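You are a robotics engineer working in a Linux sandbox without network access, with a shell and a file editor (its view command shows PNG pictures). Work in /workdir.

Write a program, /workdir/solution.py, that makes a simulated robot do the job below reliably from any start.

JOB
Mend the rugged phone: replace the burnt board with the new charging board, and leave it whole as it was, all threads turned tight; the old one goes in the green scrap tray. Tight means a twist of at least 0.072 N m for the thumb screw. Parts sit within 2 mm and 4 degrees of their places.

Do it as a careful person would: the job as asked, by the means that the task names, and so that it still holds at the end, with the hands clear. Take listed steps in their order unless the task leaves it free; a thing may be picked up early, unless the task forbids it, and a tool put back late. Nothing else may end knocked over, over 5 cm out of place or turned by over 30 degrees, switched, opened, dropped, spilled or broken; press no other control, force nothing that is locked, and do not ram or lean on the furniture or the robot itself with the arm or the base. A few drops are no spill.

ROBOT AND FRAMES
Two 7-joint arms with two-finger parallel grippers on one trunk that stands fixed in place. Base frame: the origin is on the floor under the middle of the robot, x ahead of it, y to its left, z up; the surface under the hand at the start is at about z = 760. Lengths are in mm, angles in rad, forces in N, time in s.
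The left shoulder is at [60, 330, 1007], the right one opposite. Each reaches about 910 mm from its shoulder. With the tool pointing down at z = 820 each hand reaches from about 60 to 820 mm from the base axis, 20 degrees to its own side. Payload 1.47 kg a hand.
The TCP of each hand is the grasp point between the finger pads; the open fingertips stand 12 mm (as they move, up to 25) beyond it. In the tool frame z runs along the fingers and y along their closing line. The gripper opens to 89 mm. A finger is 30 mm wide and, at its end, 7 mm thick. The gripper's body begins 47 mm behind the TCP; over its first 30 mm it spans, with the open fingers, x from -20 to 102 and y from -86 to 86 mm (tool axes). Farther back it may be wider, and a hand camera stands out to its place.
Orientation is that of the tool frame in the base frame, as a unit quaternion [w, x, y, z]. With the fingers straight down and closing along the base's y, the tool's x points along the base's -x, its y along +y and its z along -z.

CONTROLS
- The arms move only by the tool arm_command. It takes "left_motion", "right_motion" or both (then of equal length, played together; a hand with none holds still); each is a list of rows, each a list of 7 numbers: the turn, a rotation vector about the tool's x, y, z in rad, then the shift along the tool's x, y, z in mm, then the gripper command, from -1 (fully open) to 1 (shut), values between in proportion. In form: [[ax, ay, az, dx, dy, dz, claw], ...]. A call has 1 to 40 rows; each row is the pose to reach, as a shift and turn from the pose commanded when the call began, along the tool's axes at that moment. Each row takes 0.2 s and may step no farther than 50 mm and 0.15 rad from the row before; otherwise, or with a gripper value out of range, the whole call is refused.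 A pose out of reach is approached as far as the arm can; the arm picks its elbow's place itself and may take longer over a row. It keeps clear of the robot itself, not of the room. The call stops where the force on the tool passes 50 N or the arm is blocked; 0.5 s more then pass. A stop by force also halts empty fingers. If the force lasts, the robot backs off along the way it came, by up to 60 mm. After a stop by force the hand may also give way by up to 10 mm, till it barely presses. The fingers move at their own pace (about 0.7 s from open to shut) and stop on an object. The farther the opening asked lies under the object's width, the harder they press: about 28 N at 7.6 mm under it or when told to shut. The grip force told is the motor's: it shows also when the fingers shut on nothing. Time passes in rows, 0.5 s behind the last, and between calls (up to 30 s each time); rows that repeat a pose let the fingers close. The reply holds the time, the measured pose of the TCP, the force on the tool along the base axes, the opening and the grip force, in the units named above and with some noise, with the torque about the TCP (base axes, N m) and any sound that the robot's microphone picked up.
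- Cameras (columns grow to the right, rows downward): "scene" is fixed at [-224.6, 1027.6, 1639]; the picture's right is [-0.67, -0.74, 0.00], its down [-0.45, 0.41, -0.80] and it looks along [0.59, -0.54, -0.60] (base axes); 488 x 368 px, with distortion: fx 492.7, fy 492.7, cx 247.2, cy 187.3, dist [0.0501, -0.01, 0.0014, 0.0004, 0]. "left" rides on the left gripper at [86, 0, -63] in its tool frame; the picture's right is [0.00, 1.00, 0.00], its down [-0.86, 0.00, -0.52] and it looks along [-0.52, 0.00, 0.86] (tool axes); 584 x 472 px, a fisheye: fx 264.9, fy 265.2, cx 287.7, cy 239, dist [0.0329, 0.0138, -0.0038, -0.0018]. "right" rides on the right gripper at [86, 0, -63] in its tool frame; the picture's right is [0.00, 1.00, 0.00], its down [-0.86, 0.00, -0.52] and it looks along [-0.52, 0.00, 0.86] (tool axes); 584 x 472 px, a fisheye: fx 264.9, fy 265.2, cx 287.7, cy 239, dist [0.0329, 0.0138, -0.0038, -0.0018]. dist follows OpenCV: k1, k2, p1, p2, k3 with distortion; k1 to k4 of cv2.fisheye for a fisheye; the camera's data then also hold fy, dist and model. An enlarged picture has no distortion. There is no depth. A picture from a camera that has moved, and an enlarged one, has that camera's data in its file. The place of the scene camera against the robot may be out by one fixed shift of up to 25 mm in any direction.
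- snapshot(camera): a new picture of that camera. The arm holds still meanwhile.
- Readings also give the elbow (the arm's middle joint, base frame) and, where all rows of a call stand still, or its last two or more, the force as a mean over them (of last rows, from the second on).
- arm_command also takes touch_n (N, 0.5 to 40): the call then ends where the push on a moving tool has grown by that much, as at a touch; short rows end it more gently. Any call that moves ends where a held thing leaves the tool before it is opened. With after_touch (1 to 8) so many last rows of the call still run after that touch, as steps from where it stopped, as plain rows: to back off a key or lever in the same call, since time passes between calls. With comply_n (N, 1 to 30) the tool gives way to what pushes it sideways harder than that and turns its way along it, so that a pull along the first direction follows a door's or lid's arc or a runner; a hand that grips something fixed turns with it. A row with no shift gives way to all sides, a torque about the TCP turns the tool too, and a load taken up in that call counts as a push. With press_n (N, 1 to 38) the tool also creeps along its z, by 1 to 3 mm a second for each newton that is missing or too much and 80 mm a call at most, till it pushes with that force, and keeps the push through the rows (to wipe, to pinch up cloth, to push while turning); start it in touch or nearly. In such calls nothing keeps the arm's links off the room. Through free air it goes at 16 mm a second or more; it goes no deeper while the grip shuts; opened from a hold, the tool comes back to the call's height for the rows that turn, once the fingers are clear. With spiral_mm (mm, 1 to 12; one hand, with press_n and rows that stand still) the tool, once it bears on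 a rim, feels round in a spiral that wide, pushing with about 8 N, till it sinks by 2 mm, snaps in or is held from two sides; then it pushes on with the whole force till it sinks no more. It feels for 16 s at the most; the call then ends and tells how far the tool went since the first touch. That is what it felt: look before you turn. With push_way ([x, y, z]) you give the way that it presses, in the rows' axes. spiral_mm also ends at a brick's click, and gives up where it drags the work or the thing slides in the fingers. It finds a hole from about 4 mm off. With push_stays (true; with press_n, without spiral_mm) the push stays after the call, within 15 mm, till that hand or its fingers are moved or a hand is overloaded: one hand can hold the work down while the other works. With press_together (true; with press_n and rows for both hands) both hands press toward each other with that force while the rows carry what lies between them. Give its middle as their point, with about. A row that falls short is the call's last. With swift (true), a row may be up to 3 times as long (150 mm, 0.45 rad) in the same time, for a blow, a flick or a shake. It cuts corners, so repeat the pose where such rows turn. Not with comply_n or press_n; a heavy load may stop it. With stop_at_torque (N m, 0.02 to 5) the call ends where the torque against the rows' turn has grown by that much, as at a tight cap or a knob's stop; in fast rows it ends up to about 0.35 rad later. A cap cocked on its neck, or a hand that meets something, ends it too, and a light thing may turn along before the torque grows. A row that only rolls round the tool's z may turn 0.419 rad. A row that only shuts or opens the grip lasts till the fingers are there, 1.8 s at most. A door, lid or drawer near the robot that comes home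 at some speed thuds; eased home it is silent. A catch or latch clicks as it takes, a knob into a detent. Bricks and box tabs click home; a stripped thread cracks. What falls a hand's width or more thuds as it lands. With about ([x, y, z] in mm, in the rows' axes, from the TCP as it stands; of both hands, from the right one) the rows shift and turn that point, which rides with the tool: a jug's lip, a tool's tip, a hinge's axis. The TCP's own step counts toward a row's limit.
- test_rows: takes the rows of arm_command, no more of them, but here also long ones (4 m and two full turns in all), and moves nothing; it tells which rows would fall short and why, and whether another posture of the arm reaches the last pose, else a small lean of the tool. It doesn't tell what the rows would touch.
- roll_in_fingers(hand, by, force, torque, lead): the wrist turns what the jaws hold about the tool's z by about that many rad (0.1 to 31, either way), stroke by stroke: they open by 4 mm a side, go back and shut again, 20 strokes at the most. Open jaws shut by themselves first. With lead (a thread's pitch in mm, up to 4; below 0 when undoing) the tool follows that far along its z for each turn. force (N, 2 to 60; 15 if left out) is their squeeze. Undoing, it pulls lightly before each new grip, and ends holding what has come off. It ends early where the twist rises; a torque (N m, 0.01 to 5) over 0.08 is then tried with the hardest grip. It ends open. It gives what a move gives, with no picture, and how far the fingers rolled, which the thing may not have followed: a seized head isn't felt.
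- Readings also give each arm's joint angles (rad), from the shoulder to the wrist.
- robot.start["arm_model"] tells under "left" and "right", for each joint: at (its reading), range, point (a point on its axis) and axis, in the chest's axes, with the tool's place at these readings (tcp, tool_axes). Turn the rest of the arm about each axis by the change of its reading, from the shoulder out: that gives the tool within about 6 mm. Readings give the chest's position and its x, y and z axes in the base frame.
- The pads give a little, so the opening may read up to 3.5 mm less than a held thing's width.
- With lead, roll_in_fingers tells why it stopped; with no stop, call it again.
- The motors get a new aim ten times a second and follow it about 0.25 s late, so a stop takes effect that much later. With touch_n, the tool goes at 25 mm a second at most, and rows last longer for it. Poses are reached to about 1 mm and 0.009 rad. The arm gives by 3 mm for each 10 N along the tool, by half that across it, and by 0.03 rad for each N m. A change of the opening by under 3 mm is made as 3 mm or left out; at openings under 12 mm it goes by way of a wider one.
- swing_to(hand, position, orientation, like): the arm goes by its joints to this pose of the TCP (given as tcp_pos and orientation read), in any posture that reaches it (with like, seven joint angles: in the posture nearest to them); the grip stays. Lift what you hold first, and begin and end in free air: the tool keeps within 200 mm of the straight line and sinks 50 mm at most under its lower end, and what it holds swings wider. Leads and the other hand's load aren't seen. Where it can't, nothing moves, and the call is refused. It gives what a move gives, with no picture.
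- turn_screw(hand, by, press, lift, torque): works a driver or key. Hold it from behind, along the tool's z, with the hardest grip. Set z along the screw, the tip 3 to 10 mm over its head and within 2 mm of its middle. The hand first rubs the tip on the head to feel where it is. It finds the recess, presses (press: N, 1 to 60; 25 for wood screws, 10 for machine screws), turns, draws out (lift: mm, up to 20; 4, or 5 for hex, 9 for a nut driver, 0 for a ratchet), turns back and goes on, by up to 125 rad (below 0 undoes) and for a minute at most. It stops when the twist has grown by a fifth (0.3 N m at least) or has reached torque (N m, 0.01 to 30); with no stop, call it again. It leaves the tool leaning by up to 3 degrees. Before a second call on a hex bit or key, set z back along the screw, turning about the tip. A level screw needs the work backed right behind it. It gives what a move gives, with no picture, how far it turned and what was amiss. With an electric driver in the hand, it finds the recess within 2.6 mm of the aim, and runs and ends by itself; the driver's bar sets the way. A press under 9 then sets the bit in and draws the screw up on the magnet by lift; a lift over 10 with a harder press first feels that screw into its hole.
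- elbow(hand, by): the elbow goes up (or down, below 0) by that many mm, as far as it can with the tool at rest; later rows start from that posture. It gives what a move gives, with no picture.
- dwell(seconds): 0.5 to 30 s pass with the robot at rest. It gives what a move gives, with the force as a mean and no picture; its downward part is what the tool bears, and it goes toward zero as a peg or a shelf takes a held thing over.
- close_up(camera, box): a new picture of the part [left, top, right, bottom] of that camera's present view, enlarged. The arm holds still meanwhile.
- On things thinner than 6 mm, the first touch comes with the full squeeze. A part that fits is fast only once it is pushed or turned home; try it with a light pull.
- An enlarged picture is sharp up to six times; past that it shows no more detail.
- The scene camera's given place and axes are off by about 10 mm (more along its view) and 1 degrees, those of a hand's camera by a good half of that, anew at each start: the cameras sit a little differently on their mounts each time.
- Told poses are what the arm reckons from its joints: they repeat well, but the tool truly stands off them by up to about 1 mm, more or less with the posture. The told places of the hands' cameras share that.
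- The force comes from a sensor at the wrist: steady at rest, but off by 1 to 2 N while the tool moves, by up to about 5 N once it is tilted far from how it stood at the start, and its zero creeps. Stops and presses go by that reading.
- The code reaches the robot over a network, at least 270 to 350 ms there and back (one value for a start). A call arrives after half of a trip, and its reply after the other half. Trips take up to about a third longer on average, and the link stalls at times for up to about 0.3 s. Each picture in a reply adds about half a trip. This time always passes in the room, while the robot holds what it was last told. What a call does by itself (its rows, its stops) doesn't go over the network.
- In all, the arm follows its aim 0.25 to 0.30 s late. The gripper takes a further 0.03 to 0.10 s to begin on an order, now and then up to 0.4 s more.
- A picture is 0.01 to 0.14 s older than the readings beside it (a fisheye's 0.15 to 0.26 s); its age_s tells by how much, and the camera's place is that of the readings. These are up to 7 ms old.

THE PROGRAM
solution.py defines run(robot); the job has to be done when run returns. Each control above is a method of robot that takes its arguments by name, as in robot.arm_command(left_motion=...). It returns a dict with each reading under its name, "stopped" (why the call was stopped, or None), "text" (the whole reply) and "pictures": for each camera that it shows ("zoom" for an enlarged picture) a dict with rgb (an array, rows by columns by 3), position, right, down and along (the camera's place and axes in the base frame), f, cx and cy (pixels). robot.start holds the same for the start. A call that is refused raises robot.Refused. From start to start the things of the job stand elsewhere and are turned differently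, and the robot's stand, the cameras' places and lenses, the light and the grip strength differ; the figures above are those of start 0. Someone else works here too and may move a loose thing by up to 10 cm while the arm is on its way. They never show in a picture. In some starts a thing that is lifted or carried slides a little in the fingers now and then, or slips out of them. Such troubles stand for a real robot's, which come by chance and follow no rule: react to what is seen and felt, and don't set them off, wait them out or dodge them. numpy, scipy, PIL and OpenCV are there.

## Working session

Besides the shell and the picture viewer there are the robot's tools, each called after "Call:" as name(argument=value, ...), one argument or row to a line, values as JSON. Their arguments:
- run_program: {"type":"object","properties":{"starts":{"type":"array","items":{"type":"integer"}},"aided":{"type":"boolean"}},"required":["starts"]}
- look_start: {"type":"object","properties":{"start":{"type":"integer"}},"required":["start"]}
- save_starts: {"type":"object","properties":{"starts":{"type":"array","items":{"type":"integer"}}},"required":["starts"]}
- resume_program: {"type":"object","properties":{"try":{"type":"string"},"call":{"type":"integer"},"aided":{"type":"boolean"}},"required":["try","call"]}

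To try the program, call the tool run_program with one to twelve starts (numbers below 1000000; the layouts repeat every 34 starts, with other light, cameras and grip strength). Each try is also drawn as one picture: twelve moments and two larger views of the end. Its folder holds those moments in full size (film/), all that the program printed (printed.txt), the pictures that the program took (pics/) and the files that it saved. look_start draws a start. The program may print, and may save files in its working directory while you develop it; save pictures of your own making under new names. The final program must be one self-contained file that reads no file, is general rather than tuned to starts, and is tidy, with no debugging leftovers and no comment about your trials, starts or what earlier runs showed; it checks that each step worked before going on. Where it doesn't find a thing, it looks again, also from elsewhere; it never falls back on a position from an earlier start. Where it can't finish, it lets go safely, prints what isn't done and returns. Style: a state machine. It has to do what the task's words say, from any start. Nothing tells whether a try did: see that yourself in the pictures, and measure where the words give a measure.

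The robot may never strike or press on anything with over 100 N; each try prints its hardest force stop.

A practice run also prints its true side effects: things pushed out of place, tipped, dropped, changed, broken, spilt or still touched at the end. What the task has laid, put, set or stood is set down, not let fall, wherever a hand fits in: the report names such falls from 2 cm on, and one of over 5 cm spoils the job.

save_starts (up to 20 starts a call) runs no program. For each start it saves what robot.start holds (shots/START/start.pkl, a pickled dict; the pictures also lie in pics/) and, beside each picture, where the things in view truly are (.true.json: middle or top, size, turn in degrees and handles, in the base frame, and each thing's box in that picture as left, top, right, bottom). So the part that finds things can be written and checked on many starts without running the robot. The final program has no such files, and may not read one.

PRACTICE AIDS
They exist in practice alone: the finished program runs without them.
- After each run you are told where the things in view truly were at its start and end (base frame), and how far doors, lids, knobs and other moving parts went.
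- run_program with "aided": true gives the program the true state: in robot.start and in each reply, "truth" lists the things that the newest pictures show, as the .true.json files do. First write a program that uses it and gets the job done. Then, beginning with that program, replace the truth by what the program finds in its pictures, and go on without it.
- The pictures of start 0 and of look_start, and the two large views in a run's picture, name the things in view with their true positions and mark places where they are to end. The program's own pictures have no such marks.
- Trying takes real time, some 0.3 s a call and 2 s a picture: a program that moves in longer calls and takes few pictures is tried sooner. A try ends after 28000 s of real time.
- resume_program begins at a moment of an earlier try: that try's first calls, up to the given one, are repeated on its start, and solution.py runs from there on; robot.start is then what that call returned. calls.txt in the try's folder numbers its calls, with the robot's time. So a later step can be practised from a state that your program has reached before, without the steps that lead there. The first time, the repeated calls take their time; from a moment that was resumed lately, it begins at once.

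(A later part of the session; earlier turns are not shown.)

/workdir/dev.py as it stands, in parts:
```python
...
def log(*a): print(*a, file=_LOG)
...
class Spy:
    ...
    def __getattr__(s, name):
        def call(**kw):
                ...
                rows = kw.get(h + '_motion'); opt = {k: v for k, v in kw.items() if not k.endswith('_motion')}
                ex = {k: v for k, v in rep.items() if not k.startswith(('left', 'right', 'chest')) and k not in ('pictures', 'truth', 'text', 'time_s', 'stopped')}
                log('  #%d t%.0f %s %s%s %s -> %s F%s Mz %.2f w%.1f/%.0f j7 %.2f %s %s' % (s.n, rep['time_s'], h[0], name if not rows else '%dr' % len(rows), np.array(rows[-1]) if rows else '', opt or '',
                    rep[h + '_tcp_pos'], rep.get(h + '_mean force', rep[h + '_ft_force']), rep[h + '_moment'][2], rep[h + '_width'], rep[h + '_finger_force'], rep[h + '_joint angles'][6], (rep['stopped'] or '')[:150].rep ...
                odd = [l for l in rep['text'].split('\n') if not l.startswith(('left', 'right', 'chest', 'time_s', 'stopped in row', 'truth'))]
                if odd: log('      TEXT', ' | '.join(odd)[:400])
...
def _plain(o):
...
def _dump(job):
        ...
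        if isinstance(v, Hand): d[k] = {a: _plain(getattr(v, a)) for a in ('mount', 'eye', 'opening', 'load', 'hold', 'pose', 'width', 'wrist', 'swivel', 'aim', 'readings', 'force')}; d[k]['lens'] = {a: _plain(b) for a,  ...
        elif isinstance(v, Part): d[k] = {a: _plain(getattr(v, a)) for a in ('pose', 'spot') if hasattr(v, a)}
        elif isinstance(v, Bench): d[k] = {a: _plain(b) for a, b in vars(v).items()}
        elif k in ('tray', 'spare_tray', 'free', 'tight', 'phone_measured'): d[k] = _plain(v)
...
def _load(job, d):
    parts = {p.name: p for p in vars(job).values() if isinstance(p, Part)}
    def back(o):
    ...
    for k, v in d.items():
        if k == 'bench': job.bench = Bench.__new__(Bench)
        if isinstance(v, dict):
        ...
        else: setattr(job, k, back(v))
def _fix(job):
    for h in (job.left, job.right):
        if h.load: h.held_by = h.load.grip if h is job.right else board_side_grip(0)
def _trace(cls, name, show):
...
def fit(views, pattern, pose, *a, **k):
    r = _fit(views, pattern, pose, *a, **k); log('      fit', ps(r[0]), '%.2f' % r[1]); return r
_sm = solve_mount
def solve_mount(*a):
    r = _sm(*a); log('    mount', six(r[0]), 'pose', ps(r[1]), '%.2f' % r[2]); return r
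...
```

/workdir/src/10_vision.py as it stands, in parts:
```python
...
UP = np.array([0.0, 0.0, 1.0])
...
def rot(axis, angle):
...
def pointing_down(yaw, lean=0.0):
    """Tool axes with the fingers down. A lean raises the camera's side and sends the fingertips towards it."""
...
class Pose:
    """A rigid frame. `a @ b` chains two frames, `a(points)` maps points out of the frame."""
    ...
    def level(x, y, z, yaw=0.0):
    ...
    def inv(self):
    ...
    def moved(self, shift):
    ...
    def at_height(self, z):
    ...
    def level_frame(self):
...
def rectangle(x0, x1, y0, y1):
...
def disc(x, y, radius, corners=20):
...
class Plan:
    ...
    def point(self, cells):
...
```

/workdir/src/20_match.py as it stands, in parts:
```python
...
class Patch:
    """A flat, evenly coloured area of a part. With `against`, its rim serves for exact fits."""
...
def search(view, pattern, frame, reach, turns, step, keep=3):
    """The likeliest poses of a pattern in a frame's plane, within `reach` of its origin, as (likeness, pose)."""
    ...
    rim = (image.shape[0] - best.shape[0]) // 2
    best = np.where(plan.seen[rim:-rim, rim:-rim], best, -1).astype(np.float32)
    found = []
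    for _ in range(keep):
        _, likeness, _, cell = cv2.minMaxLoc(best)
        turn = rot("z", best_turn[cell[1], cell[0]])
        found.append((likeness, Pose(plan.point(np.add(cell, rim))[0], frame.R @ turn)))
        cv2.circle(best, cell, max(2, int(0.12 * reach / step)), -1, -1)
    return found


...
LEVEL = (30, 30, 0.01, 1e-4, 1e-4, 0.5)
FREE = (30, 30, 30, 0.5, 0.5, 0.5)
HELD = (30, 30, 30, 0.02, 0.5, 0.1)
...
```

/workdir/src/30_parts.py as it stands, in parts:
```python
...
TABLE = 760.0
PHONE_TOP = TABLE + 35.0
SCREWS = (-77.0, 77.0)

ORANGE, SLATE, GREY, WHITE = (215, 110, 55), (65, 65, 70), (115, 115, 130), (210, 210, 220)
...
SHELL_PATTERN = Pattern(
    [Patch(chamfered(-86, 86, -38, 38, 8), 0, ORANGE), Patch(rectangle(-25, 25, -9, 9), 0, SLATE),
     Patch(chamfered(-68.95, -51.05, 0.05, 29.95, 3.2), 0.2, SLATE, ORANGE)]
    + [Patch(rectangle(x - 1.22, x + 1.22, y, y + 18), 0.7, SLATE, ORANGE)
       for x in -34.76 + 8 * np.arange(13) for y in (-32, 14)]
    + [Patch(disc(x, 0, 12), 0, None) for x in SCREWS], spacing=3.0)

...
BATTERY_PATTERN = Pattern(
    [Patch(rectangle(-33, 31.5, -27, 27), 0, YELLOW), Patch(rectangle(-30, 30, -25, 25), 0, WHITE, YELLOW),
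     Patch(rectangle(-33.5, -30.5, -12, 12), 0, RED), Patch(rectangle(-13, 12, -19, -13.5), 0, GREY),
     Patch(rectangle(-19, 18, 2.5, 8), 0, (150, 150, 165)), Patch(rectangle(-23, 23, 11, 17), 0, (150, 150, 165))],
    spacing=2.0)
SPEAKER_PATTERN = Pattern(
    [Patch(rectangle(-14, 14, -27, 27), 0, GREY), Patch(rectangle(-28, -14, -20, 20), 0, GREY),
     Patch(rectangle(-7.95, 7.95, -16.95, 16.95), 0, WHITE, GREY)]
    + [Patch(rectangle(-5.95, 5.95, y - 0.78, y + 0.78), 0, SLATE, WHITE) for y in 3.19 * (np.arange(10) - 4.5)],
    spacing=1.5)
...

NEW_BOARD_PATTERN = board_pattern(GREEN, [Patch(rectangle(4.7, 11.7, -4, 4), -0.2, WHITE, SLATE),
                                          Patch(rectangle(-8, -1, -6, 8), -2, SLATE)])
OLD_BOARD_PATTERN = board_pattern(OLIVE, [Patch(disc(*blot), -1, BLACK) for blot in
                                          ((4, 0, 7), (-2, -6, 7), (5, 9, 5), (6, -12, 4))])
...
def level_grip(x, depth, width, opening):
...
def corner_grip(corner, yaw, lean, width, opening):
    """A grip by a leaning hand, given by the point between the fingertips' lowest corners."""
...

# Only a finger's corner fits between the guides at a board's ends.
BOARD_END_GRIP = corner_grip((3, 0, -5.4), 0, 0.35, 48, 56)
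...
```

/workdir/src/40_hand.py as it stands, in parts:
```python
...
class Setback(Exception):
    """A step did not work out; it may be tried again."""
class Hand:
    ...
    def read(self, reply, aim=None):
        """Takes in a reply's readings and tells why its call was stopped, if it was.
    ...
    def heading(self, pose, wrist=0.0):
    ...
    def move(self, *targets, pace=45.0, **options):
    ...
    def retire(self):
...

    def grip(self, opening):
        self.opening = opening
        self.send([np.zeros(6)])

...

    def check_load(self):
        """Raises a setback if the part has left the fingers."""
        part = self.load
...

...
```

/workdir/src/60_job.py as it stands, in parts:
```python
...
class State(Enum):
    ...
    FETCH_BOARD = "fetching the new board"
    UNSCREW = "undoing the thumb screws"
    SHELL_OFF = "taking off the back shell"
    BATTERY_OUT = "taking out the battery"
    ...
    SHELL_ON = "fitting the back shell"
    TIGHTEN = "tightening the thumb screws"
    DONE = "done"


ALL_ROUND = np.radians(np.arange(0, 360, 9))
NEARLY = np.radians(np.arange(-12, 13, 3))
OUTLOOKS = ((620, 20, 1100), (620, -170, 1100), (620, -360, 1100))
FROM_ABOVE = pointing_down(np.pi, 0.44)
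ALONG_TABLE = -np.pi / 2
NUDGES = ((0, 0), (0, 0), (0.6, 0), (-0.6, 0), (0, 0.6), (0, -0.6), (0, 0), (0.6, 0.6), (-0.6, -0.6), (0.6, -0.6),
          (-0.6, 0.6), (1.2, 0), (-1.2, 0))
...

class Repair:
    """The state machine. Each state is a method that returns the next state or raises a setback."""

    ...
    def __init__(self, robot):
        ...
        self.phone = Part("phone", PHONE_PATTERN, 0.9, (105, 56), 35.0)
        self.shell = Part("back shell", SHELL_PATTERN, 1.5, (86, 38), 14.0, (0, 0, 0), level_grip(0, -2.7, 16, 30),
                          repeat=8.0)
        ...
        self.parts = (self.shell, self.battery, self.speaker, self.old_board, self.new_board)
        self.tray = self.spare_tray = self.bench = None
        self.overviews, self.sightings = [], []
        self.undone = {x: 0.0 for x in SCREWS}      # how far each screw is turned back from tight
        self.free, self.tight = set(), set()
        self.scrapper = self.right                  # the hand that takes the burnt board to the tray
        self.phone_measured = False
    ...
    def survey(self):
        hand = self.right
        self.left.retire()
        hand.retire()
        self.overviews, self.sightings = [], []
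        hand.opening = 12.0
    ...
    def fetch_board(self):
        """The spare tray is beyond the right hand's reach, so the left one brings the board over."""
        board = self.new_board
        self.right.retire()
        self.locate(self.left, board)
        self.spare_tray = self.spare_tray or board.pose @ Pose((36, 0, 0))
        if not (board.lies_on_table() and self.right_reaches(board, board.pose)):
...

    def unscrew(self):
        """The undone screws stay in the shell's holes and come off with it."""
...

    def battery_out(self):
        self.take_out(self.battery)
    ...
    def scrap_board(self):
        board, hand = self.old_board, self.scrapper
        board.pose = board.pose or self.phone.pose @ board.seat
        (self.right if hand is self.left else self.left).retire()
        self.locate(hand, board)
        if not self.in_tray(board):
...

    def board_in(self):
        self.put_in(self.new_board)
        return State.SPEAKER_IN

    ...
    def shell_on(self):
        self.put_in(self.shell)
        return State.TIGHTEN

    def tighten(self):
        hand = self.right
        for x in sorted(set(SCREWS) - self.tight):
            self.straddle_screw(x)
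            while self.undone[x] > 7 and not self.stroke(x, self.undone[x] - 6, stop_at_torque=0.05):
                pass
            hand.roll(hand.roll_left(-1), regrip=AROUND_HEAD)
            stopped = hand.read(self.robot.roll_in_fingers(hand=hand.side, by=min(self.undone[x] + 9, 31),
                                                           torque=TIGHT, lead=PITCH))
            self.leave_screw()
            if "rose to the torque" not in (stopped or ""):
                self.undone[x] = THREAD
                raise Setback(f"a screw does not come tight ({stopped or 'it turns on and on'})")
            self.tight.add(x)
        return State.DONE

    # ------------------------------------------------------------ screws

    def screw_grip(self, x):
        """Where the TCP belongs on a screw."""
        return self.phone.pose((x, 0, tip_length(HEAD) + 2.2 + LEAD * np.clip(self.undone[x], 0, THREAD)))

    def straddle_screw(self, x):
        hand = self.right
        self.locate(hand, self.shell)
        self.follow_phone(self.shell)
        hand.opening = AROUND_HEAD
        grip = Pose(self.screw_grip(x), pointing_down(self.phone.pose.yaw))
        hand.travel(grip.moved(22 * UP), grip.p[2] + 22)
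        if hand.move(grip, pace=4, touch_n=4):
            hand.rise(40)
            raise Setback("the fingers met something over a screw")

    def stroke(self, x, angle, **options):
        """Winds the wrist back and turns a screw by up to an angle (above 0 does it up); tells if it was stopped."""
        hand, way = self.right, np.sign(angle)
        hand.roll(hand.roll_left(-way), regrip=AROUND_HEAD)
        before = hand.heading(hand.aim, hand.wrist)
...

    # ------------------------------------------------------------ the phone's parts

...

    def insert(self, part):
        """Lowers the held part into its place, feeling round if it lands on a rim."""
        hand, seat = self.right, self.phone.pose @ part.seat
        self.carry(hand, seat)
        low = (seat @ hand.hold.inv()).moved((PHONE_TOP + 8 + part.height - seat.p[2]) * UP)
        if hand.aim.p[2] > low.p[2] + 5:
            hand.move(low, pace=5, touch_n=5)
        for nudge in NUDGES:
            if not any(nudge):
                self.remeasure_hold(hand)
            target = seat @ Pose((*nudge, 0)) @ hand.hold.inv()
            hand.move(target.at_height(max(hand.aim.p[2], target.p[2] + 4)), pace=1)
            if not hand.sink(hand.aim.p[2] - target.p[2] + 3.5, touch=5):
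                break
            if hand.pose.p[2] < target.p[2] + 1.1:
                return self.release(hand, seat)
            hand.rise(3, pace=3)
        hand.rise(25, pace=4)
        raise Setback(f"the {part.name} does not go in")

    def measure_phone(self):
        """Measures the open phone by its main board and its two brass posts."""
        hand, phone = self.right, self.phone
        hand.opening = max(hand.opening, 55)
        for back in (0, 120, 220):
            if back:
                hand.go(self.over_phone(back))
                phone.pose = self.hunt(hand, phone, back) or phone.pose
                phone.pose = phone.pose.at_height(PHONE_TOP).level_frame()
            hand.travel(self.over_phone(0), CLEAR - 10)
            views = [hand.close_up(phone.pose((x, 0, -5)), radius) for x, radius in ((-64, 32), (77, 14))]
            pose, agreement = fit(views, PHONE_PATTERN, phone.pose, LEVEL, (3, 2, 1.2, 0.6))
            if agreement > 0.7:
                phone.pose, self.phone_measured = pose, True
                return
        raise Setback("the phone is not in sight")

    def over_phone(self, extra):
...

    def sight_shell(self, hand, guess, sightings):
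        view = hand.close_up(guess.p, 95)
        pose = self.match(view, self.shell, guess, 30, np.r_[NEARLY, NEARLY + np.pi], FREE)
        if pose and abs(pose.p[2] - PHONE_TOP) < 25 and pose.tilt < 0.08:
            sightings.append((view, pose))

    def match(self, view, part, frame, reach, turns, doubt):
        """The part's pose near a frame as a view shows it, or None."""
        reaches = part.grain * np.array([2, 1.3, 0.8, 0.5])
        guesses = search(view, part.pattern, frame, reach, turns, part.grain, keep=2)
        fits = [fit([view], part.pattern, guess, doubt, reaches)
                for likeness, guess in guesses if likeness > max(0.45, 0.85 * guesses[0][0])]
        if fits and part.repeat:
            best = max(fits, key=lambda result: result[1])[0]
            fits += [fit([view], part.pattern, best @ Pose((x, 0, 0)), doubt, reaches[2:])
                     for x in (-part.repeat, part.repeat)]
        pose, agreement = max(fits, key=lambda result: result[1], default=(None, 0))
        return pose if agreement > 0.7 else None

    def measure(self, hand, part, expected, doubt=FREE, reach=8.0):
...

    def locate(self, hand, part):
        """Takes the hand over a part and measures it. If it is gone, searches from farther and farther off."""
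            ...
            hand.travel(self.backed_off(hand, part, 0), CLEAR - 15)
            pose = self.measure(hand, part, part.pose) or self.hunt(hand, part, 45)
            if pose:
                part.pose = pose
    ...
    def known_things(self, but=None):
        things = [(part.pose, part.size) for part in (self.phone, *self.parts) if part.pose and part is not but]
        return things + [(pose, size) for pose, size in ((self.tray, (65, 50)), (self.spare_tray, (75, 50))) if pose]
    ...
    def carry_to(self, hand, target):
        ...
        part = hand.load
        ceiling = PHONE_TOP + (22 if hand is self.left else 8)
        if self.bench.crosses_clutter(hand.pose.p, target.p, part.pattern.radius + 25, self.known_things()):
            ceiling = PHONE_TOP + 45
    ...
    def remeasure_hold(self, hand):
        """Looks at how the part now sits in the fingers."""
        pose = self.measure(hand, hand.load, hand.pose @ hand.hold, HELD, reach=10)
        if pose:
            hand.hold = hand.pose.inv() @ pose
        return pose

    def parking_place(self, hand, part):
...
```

```bash
cd /workdir && cp -r src src_v1 && python3 - <<'E'
def edit(p):
    global s,path
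    path=p; s=open(p).read()
def save(): open(path,'w').write(s)
def rep(a,b):
    global s
    assert s.count(a)==1,(s.count(a),a)
    s=s.replace(a,b)
def between(a,b,new):
    global s
    i=s.index(a); j=s.index(b,i) if b else len(s)
    s=s[:i]+new+s[j:]

edit('src/20_match.py')
rep('''    found = []
    for _ in range(keep):
        _, likeness, _, cell = cv2.minMaxLoc(best)
        turn = rot("z", best_turn[cell[1], cell[0]])
        found.append((likeness, Pose(plan.point(np.add(cell, rim))[0], frame.R @ turn)))
        cv2.circle(best, cell, max(2, int(0.12 * reach / step)), -1, -1)
    return found
''','''    return [(likeness, Pose(plan.point(np.add(cell, rim))[0], frame.R @ rot("z", best_turn[cell[::-1]])))
            for likeness, cell in peaks(best, keep, max(2, 0.12 * reach / step))]


def search_discs(view, radius, frame, reach, keep=1):
    """The likeliest poses of a mirroring disc, as (likeness, pose). Only its rim and its evenness tell."""
    step = max(0.15, reach / 150)
    blur, cells = max(0.8, 0.2 / step), radius / step
    plan = view.plan(frame, reach + radius + 2, reach + radius + 2, step)
    down, across = np.gradient(cv2.GaussianBlur(np.log(plan.rgb + 30), (0, 0), blur), axis=(0, 1))

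    def strength(slope):
        size = blur * np.linalg.norm(slope, axis=2)
        return size / (size + 0.04)

    rim = np.mean([ndimage.shift(strength(x * across + y * down), (-y * cells, -x * cells), order=1)
                   for x, y in disc(0, 0, 1, 32)], axis=0)
    inner = cv2.getStructuringElement(cv2.MORPH_ELLIPSE, (2 * int(cells - 2.5 * blur - 0.2 / step) + 1,) * 2)
    likeness = rim - cv2.filter2D(strength(np.hypot(across, down)), -1, inner / inner.sum())
    likeness[~plan.seen | (np.linalg.norm(plan.points - frame.p, axis=2) > reach)] = -1
    return [(value, Pose(plan.point(cell)[0], frame.R)) for value, cell in peaks(likeness, keep, cells)]


def peaks(scores, count, apart):
    """The highest scores and their (column, row), some cells apart."""
    scores = scores.astype(np.float32)
    for _ in range(count):
        _, score, _, cell = cv2.minMaxLoc(scores)
        yield score, cell
        cv2.circle(scores, cell, int(apart), -1, -1)
''')
rep("best = np.where(plan.seen[rim:-rim, rim:-rim], best, -1).astype(np.float32)","best = np.where(plan.seen[rim:-rim, rim:-rim], best, -1)")
save()

edit('src/30_parts.py')
rep("Patch(rectangle(4.7, 11.7, -4, 4), -0.2, WHITE, SLATE)","Patch(rectangle(4.7, 11.7, -4, 4), -1.0, WHITE, SLATE)")
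rep("SCREWS = (-77.0, 77.0)\n",'''POSTS = (-77.0, 77.0)                           # where the screws go
HEAD, AROUND_HEAD, ON_HEAD = 14.0, 23.0, 5.0    # a screw head's width, and the openings round it and on it
PITCH, THREAD = 0.7, 30.0                       # mm a turn; rad from tight to free
LEAD = PITCH / (2 * np.pi)
''')
s=s.replace("in SCREWS]","in POSTS]")
between("# Only a finger's corner fits",None,'''# Only a finger's corner fits between the guides at a board's ends. The hand may lean either way along the phone.
BOARD_END_GRIPS = (corner_grip((3, 0, -5.4), 0, 0.35, 48, 56), corner_grip((-4.5, 0, -5.4), np.pi, 0.4, 48, 56))

ALL_ROUND = np.radians(np.arange(0, 360, 9))
NEARLY = np.radians(np.arange(-12, 13, 3))
EITHER_WAY = np.r_[NEARLY, NEARLY + np.pi]


class Part:
    """A thing to be found and, but for the phone itself, to be handled."""

    def __init__(self, name, pattern, grain, size, height, seat=(0, 0, 0), entry=0, grip=None, rest=None, repeat=0):
        self.name, self.pattern = name, pattern
        self.grain, self.repeat = grain, repeat             # a cell size that resolves its pattern; its period along x
        self.size, self.height = np.array(size), height     # half its length and width; its whole height
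        self.radius = float(np.hypot(*size))
        self.rest = rest or Pose((0, 0, height))            # how it lies on a flat surface
        self.seat, self.entry = Pose(seat), entry           # its place in the phone; how deep it sinks in there
        self.grip = grip                                    # how the right hand takes it
        self.pose = None                                    # where it was last seen

    def lies_on_table(self):
        return abs(self.pose.p[2] - TABLE - self.rest.p[2]) < 4 and abs(self.pose.tilt - self.rest.tilt) < 0.1

    def guesses(self, view, frame, reach):
        """Poses, in a wide stretch round a frame, that are worth a closer look."""
        step = max(2 * self.grain, reach / 130)
        return [pose for _, pose in search(view, self.pattern, frame, reach, ALL_ROUND, step, keep=4)]

    def match(self, view, frame, reach, turns=NEARLY, doubt=FREE):
        """Its pose near a frame as a view shows it, or None."""
        reaches = self.grain * np.array([2, 1.3, 0.8, 0.5])
        guesses = search(view, self.pattern, frame, reach, turns, self.grain, keep=2)
        fits = [fit([view], self.pattern, guess, doubt, reaches)
                for likeness, guess in guesses if likeness > max(0.25, 0.85 * guesses[0][0])]
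        if fits and self.repeat:
            best = max(fits, key=lambda result: result[1])[0]
            fits += [fit([view], self.pattern, best @ Pose((x, 0, 0)), doubt, reaches[2:])
                     for x in (-self.repeat, self.repeat)]
        pose, agreement = max(fits, key=lambda result: result[1], default=(None, 0))
        return pose if agreement > 0.7 else None

    def measure(self, view, expected, reach, doubt=FREE):
        """Its pose near the expected one, or None. It is truest if the part lies in the expected plane."""
        pose = self.match(view, expected, reach, doubt=doubt)
        if pose:
            offset = expected.inv() @ pose
            if abs(offset.p[2]) < 2.2 and offset.tilt < np.clip(1.5 / max(self.size), 0.03, 0.07):
                flat, agreement = fit([view], self.pattern, expected @ offset.level_frame().at_height(0), LEVEL)
                return flat if agreement > 0.82 else pose
        return pose


class Screw(Part):
    """A thumb screw, known by the round top of its head. Out of the phone it stands on its flat tip."""

    TOP = 6.3

    def __init__(self, name, x):
        super().__init__(name, None, 0, (7, 7), 16.0, (x, 0, 10 + LEAD * THREAD), 2.7,
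                         level_grip(0, 7.8, HEAD, AROUND_HEAD))
        self.fast, self.tight = True, False     # it is in its thread; it has been tightened afresh
        self.undone = 0.0                       # how far it is turned back from tight

    def guesses(self, view, frame, reach):
        found = search_discs(view, self.TOP, frame.at_height(TABLE + self.height), reach, keep=4)
        return [Pose.level(*pose.p, self.pose.yaw) for _, pose in found]

    def match(self, view, frame, reach, turns=None, doubt=FREE):
        likeness, pose = search_discs(view, self.TOP, frame, reach)[0]
        return pose if likeness > 0.45 else None

    def measure(self, view, expected, reach, doubt=FREE):
        """A held screw that seems to have shifted far has slid down the fingers instead."""
        pose = self.match(view, expected, reach)
        if pose and doubt is HELD and np.linalg.norm(pose.p - expected.p) > 1.2:
            ray = pose.p - view.camera.p
            pose = pose.moved(ray * ((expected.p - pose.p)[:2] @ ray[:2]) / (ray[:2] @ ray[:2]))
        return pose
''')
save()

edit('src/40_hand.py')
rep('''    def grip(self, opening):
''','''    def take_stock(self):
        """Plans the next move from where the tool was read to be, which takes out the error that it has now."""
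        self.aim, self.readings = self.pose, 1

    def grip(self, opening):
''')
rep('''    def check_load(self):
''','''    def is_held_down(self, idle):
        """Tries what the fingers grip with a light pull, and eases it back if it is fast."""
        self.rise(2.5, pace=1)
        fast = self.weigh() - idle > 0.9
        if fast:
            self.sink(2.5, touch=3, pace=1)
        return fast

    def check_load(self):
''')
save()

edit('src/60_job.py')
rep('''    UNSCREW = "undoing the thumb screws"
''','''    SCREWS_OUT = "taking out the thumb screws"
''')
rep('''    TIGHTEN = "tightening''','''    SCREWS_IN = "starting the thumb screws"
    TIGHTEN = "tightening''')
rep('''ALL_ROUND = np.radians(np.arange(0, 360, 9))
NEARLY = np.radians(np.arange(-12, 13, 3))
''','')
between("NUDGES = ","class Repair",'''NUDGES = ((0, 0), (0, 0), (0.7, 0), (-0.7, 0), (0, 0.7), (0, -0.7), (0, 0), (0.7, 0.7), (-0.7, -0.7), (0.7, -0.7),
          (-0.7, 0.7), (1.4, 0), (-1.4, 0))
TIGHT = 0.12    # N m, well over the 0.072 asked for


''')
between('        self.shell = Part(','        self.tray = self.spare_tray','''        self.shell = Part("back shell", SHELL_PATTERN, 1.5, (86, 38), 14.0, (0, 0, 0), 12.0,
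                          level_grip(0, -2.7, 16, 30), repeat=8.0)
        self.battery = Part("battery", BATTERY_PATTERN, 1.0, (34, 27), 9.0, (4.1, 0, -2.5), 9.0,
                            level_grip(-3, 6.7, 54, 64))
        self.speaker = Part("speaker", SPEAKER_PATTERN, 0.5, (30, 27), 12.0, (56, 0, -2.1), 6.0,
                            level_grip(0, 4.8, 54, 64), rest=Pose((0, 0, 8.8), rot("y", 0.21)))
        self.old_board = Part("burnt board", OLD_BOARD_PATTERN, 0.6, (12, 24), 6.0, (56, 0, -8.2), 2.5)
        self.new_board = Part("new board", NEW_BOARD_PATTERN, 0.6, (12, 24), 6.0, (56, 0, -8.2), 2.5)
        self.screws = (Screw("upper thumb screw", POSTS[0]), Screw("lower thumb screw", POSTS[1]))
        self.parts = (self.shell, self.battery, self.speaker, self.old_board, self.new_board, *self.screws)
''')
rep('''        self.undone = {x: 0.0 for x in SCREWS}      # how far each screw is turned back from tight
        self.free, self.tight = set(), set()
''','')
rep('''        board = self.new_board
        self.right.retire()
''','''        board = self.new_board
        self.choose_board_grip()
        self.right.retire()
''')
rep('''        self.left.retire()
        return State.UNSCREW
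''','''        self.left.retire()
        return State.SCREWS_OUT
''')
between("    def unscrew(self):","    def battery_out",'''    def screws_out(self):
        for screw in self.screws:
            if screw.fast:
                self.unscrew(screw)
                self.park(self.right)
            self.locate(self.right, screw)
        return State.SHELL_OFF

    def shell_off(self):
        self.take_out(self.shell)
        return State.BATTERY_OUT

''')
rep('''        board.pose = board.pose or self.phone.pose @ board.seat
''','''        board.pose = board.pose or self.phone.pose @ board.seat
        self.choose_board_grip()
''')
rep('''    def board_in(self):
''','''    def board_in(self):
        self.choose_board_grip()
''')
between("        self.put_in(self.shell)\n","    # ------------------------------------------------------------ the phone's parts",'''        self.put_in(self.shell)
        return State.SCREWS_IN

    def screws_in(self):
        hand = self.right
        for screw in self.screws:
            if not screw.fast:
                self.measure_closed_phone()
                self.locate(hand, screw)
                self.take(hand, screw)
                self.insert(screw)
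                screw.fast, screw.undone = True, THREAD
        return State.TIGHTEN

    def tighten(self):
        hand = self.right
        for screw in self.screws:
            if screw.tight:
                continue
            self.straddle(screw)
            while screw.undone > 5 and not self.stroke(screw, screw.undone - 4, stop_at_torque=0.05):
                pass
            hand.roll(hand.roll_left(-1), regrip=AROUND_HEAD)
            stopped = hand.read(self.robot.roll_in_fingers(hand=hand.side, by=min(screw.undone + 11, 31),
                                                           torque=TIGHT, lead=PITCH))
            self.leave_screw()
            screw.tight = "rose to the torque" in (stopped or "")
            if not screw.tight:
                screw.undone = THREAD
                raise Setback(f"the {screw.name} does not come tight ({stopped or 'it turns on and on'})")
        return State.DONE

    # ------------------------------------------------------------ screws

    def unscrew(self, screw):
        """Turns a screw out of its thread and lifts it."""
        hand = self.right
        self.straddle(screw)
        if screw.undone >= THREAD:
            self.unbind(screw)
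        while screw.undone < THREAD - 3.5:
            self.stroke(screw, -THREAD)
        for _ in range(3):
            hand.grip(AROUND_HEAD)
            idle = hand.weigh()
            self.stroke(screw, -THREAD)
            if not hand.is_held_down(idle):
                screw.fast = False
                hand.load, hand.held_by, hand.hold = screw, screw.grip, screw.grip.pose.inv()
                return hand.rise(8, pace=3)
        self.leave_screw()
        raise Setback(f"the {screw.name} is still in its thread")

    def unbind(self, screw):
        """Frees a screw that has dropped back into its thread, or that is too stiff for the usual grip."""
        hand = self.right
        self.stroke(screw, 3.5)
        hand.read(self.robot.roll_in_fingers(hand=hand.side, by=-1.5, force=60, torque=2 * TIGHT))
        screw.undone = 0.0

    def screw_grip(self, screw):
        """Where the TCP belongs on a screw that is in the phone."""
        sunk = LEAD * np.clip(THREAD - screw.undone, 0, THREAD)
        return (self.phone.pose @ screw.seat @ screw.grip.pose).p - sunk * UP

    def straddle(self, screw):
        hand = self.right
        self.measure_closed_phone()
        hand.opening = AROUND_HEAD
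        grip = Pose(self.screw_grip(screw), pointing_down(self.phone.pose.yaw))
        hand.travel(grip.moved(22 * UP), grip.p[2] + 22)
        if hand.move(grip, pace=4, touch_n=4):
            hand.rise(40)
            raise Setback(f"the fingers met something over the {screw.name}")

    def stroke(self, screw, angle, **options):
        """Winds the wrist back and turns a screw by up to an angle (above 0 does it up); tells if it was stopped."""
        hand, way = self.right, np.sign(angle)
        hand.roll(hand.roll_left(-way), regrip=AROUND_HEAD)
        before = hand.heading(hand.aim, hand.wrist)
        grip = Pose(self.screw_grip(screw), pointing_down(before))
        error = grip.inv() @ hand.aim
        if np.linalg.norm(error.p) > 0.45 or error.angle > 0.008:
            hand.move(grip, pace=5)
        angle = way * min(abs(angle), abs(hand.roll_left(way)))
        stopped = hand.roll(angle, LEAD * angle, regrip=ON_HEAD, **options)
        if abs(hand.width - HEAD) > 2.5:
            self.leave_screw()
            raise Setback(f"the fingers missed the {screw.name}")
        screw.undone -= before - hand.heading(hand.pose, hand.wrist)
        return bool(stopped)

    def leave_screw(self):
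        self.right.grip(AROUND_HEAD)
        self.right.rise(24)

''')
between("    def insert(self, part):","    def measure_phone",'''    def insert(self, part):
        """Lowers the held part into its place, feeling round if it lands on a rim.

        The arm stands off its aim by much the same all through a descent, so that is taken out just over the rim.
        """
        hand, seat = self.right, self.phone.pose @ part.seat
        self.carry(hand, seat)
        for nudge in NUDGES:
            if not any(nudge):
                self.remeasure_hold(hand)
            target = seat @ Pose((*nudge, 0)) @ hand.hold.inv()
            rim = target.moved(part.entry * UP)
            hand.move(rim.moved(5.5 * UP), rim.moved(2.2 * UP), pace=2.5, touch_n=5)
            idle = hand.weigh() if part in self.screws else None
            hand.take_stock()
            hand.move(rim.moved(UP), target.moved(-4 * UP), pace=1.2, touch_n=4)
            hand.check_load()
            high = hand.pose.p[2] - target.p[2]
            if high < -3:
                break
            if hand.is_held_down(idle) if part in self.screws else high < max(1.2, 0.3 * part.entry):
                return self.release(hand, seat)
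        hand.rise(25, pace=4)
        raise Setback(f"the {part.name} does not go in")

    def choose_board_grip(self):
        """Leans the hand the way that reaches the board's place in the phone."""
        seat = self.phone.pose @ self.new_board.seat
        usual, other = BOARD_END_GRIPS
        grip = usual if self.right.reaches((seat @ usual.pose).moved(52 * UP), 20) else other
        self.old_board.grip = self.new_board.grip = grip

    def measure_closed_phone(self):
        self.locate(self.right, self.shell)
        self.follow_phone(self.shell)

''')
between("    def sight_shell(self","    def locate(self",'''    def sight_shell(self, hand, guess, sightings):
        view = hand.close_up(guess.p, 95)
        pose = self.shell.match(view, guess, 30, EITHER_WAY)
        if pose and abs(pose.p[2] - PHONE_TOP) < 25 and pose.tilt < 0.08:
            sightings.append((view, pose))

    def hunt(self, hand, part, reach):
        """Looks round the place where a part was last seen, from where the hand is."""
        frame = Pose(part.pose.p if part is self.phone else (*part.pose.p[:2], TABLE + part.height + 8))
        others = [other.pose.p for other in self.parts if other is not part and other.pose]
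        for guess in part.guesses(hand.close_up(frame.p, reach + part.radius), frame, reach):
            if part.size[0] < 20 and any(np.linalg.norm(guess.p - other) < 15 for other in others):
                continue
            pose = part.match(hand.close_up(guess.p, part.radius + 12), guess, 12, EITHER_WAY)
            if pose and pose.tilt < 0.6:
                return pose
        return None

''')
rep("            pose = self.measure(hand, part, part.pose) or self.hunt(hand, part, 45)\n",
    "            view = hand.close_up(part.pose.p, part.radius + 8)\n            pose = part.measure(view, part.pose, 8) or self.hunt(hand, part, 45)\n")
rep('''        pose = self.measure(hand, hand.load, hand.pose @ hand.hold, HELD, reach=10)
        if pose:
            hand.hold = hand.pose.inv() @ pose
        return pose
''','''        view = hand.close_up(hand.pose(hand.hold.p), hand.load.radius + 10)
        pose = hand.load.measure(view, hand.pose @ hand.hold, 10, HELD)
        if pose:
            hand.hold = hand.pose.inv() @ pose
''')
rep("ceiling = PHONE_TOP + (22 if hand is self.left else 8)","ceiling = PHONE_TOP + (22 if hand is self.left or part in self.screws else 8)")
rep("part.pattern.radius + 25","part.radius + 25")
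rep("if part.pose and part is not but]","if part.pose and part is not but]")
save()

edit('dev.py')
rep("elif isinstance(v, Part): d[k] = {a: _plain(getattr(v, a)) for a in ('pose', 'spot') if hasattr(v, a)}",
    "elif isinstance(v, Part): d[k] = {a: _plain(getattr(v, a)) for a in ('pose', 'spot') if hasattr(v, a)}\n        elif k == 'screws': d['SCREWS'] = [{a: _plain(b) for a, b in vars(x).items() if a in ('pose', 'fast', 'tight', 'undone', 'lies')} for x in v]")
rep("parts = {p.name: p for p in vars(job).values() if isinstance(p, Part)}","parts = {p.name: p for p in job.parts}")
rep("        if k == 'bench': job.bench","        if k == 'SCREWS':\n            for x, y in zip(job.screws, v):\n                for a, b in y.items(): setattr(x, a, back(b))\n            continue\n        if k == 'bench': job.bench")
rep("def _fix(job):\n","def _fix(job):\n    if job.phone.pose: job.choose_board_grip()\n")
rep("if not l.startswith(('left', 'right', 'chest',","if not l.startswith(('left', 'right', 'chest', 'head',")
rep("if not k.startswith(('left', 'right', 'chest'))","if not k.startswith(('left', 'right', 'chest', 'head'))")
rep("_sm = solve_mount\n","_sd = search_discs\ndef search_discs(*a, **k):\n    r = _sd(*a, **k); log('      discs', ' '.join('%.2f %s' % (l, p.p) for l, p in r)); return r\n_sm = solve_mount\n")
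save()
E
grep -n "SCREWS\b\|pattern.radius\|self.match\|self.measure(" src/*.py; python3 build.py dev
```

```text
src/20_match.py:48:    half = reach + pattern.radius + 3 * step
src/30_parts.py:119:        pose = self.match(view, expected, reach, doubt=doubt)
src/30_parts.py:149:        pose = self.match(view, expected, reach)
1544 lines
```

```bash
cd /workdir && ls && wc -l src/*.py
```

```text
bench_view.py
build.py
dev.py
lg.sh
mont.py
mounts.pkl
ortho_all.py
pics
pv.py
runs
shots
slides.py
solution.py
src
src_v1
start0
summ.py
t1.py
t10.py
t11.py
t12.py
t13.py
t2.py
t20.py
t21.py
t3.py
t4.py
t5.py
t6.py
t7.py
t8.py
t9.py
v
vlib.py
x1.py
x2.py
x3.py
x4.py
x5.py
x6.py
x7.py
xa.py
xb.py
xc.py
xd.py
xe.py
xh.py
xlib.py
   16 src/00_head.py
  167 src/10_vision.py
  190 src/20_match.py
  153 src/30_parts.py
  194 src/40_hand.py
   82 src/50_bench.py
  603 src/60_job.py
    2 src/90_run.py
 1407 total
```

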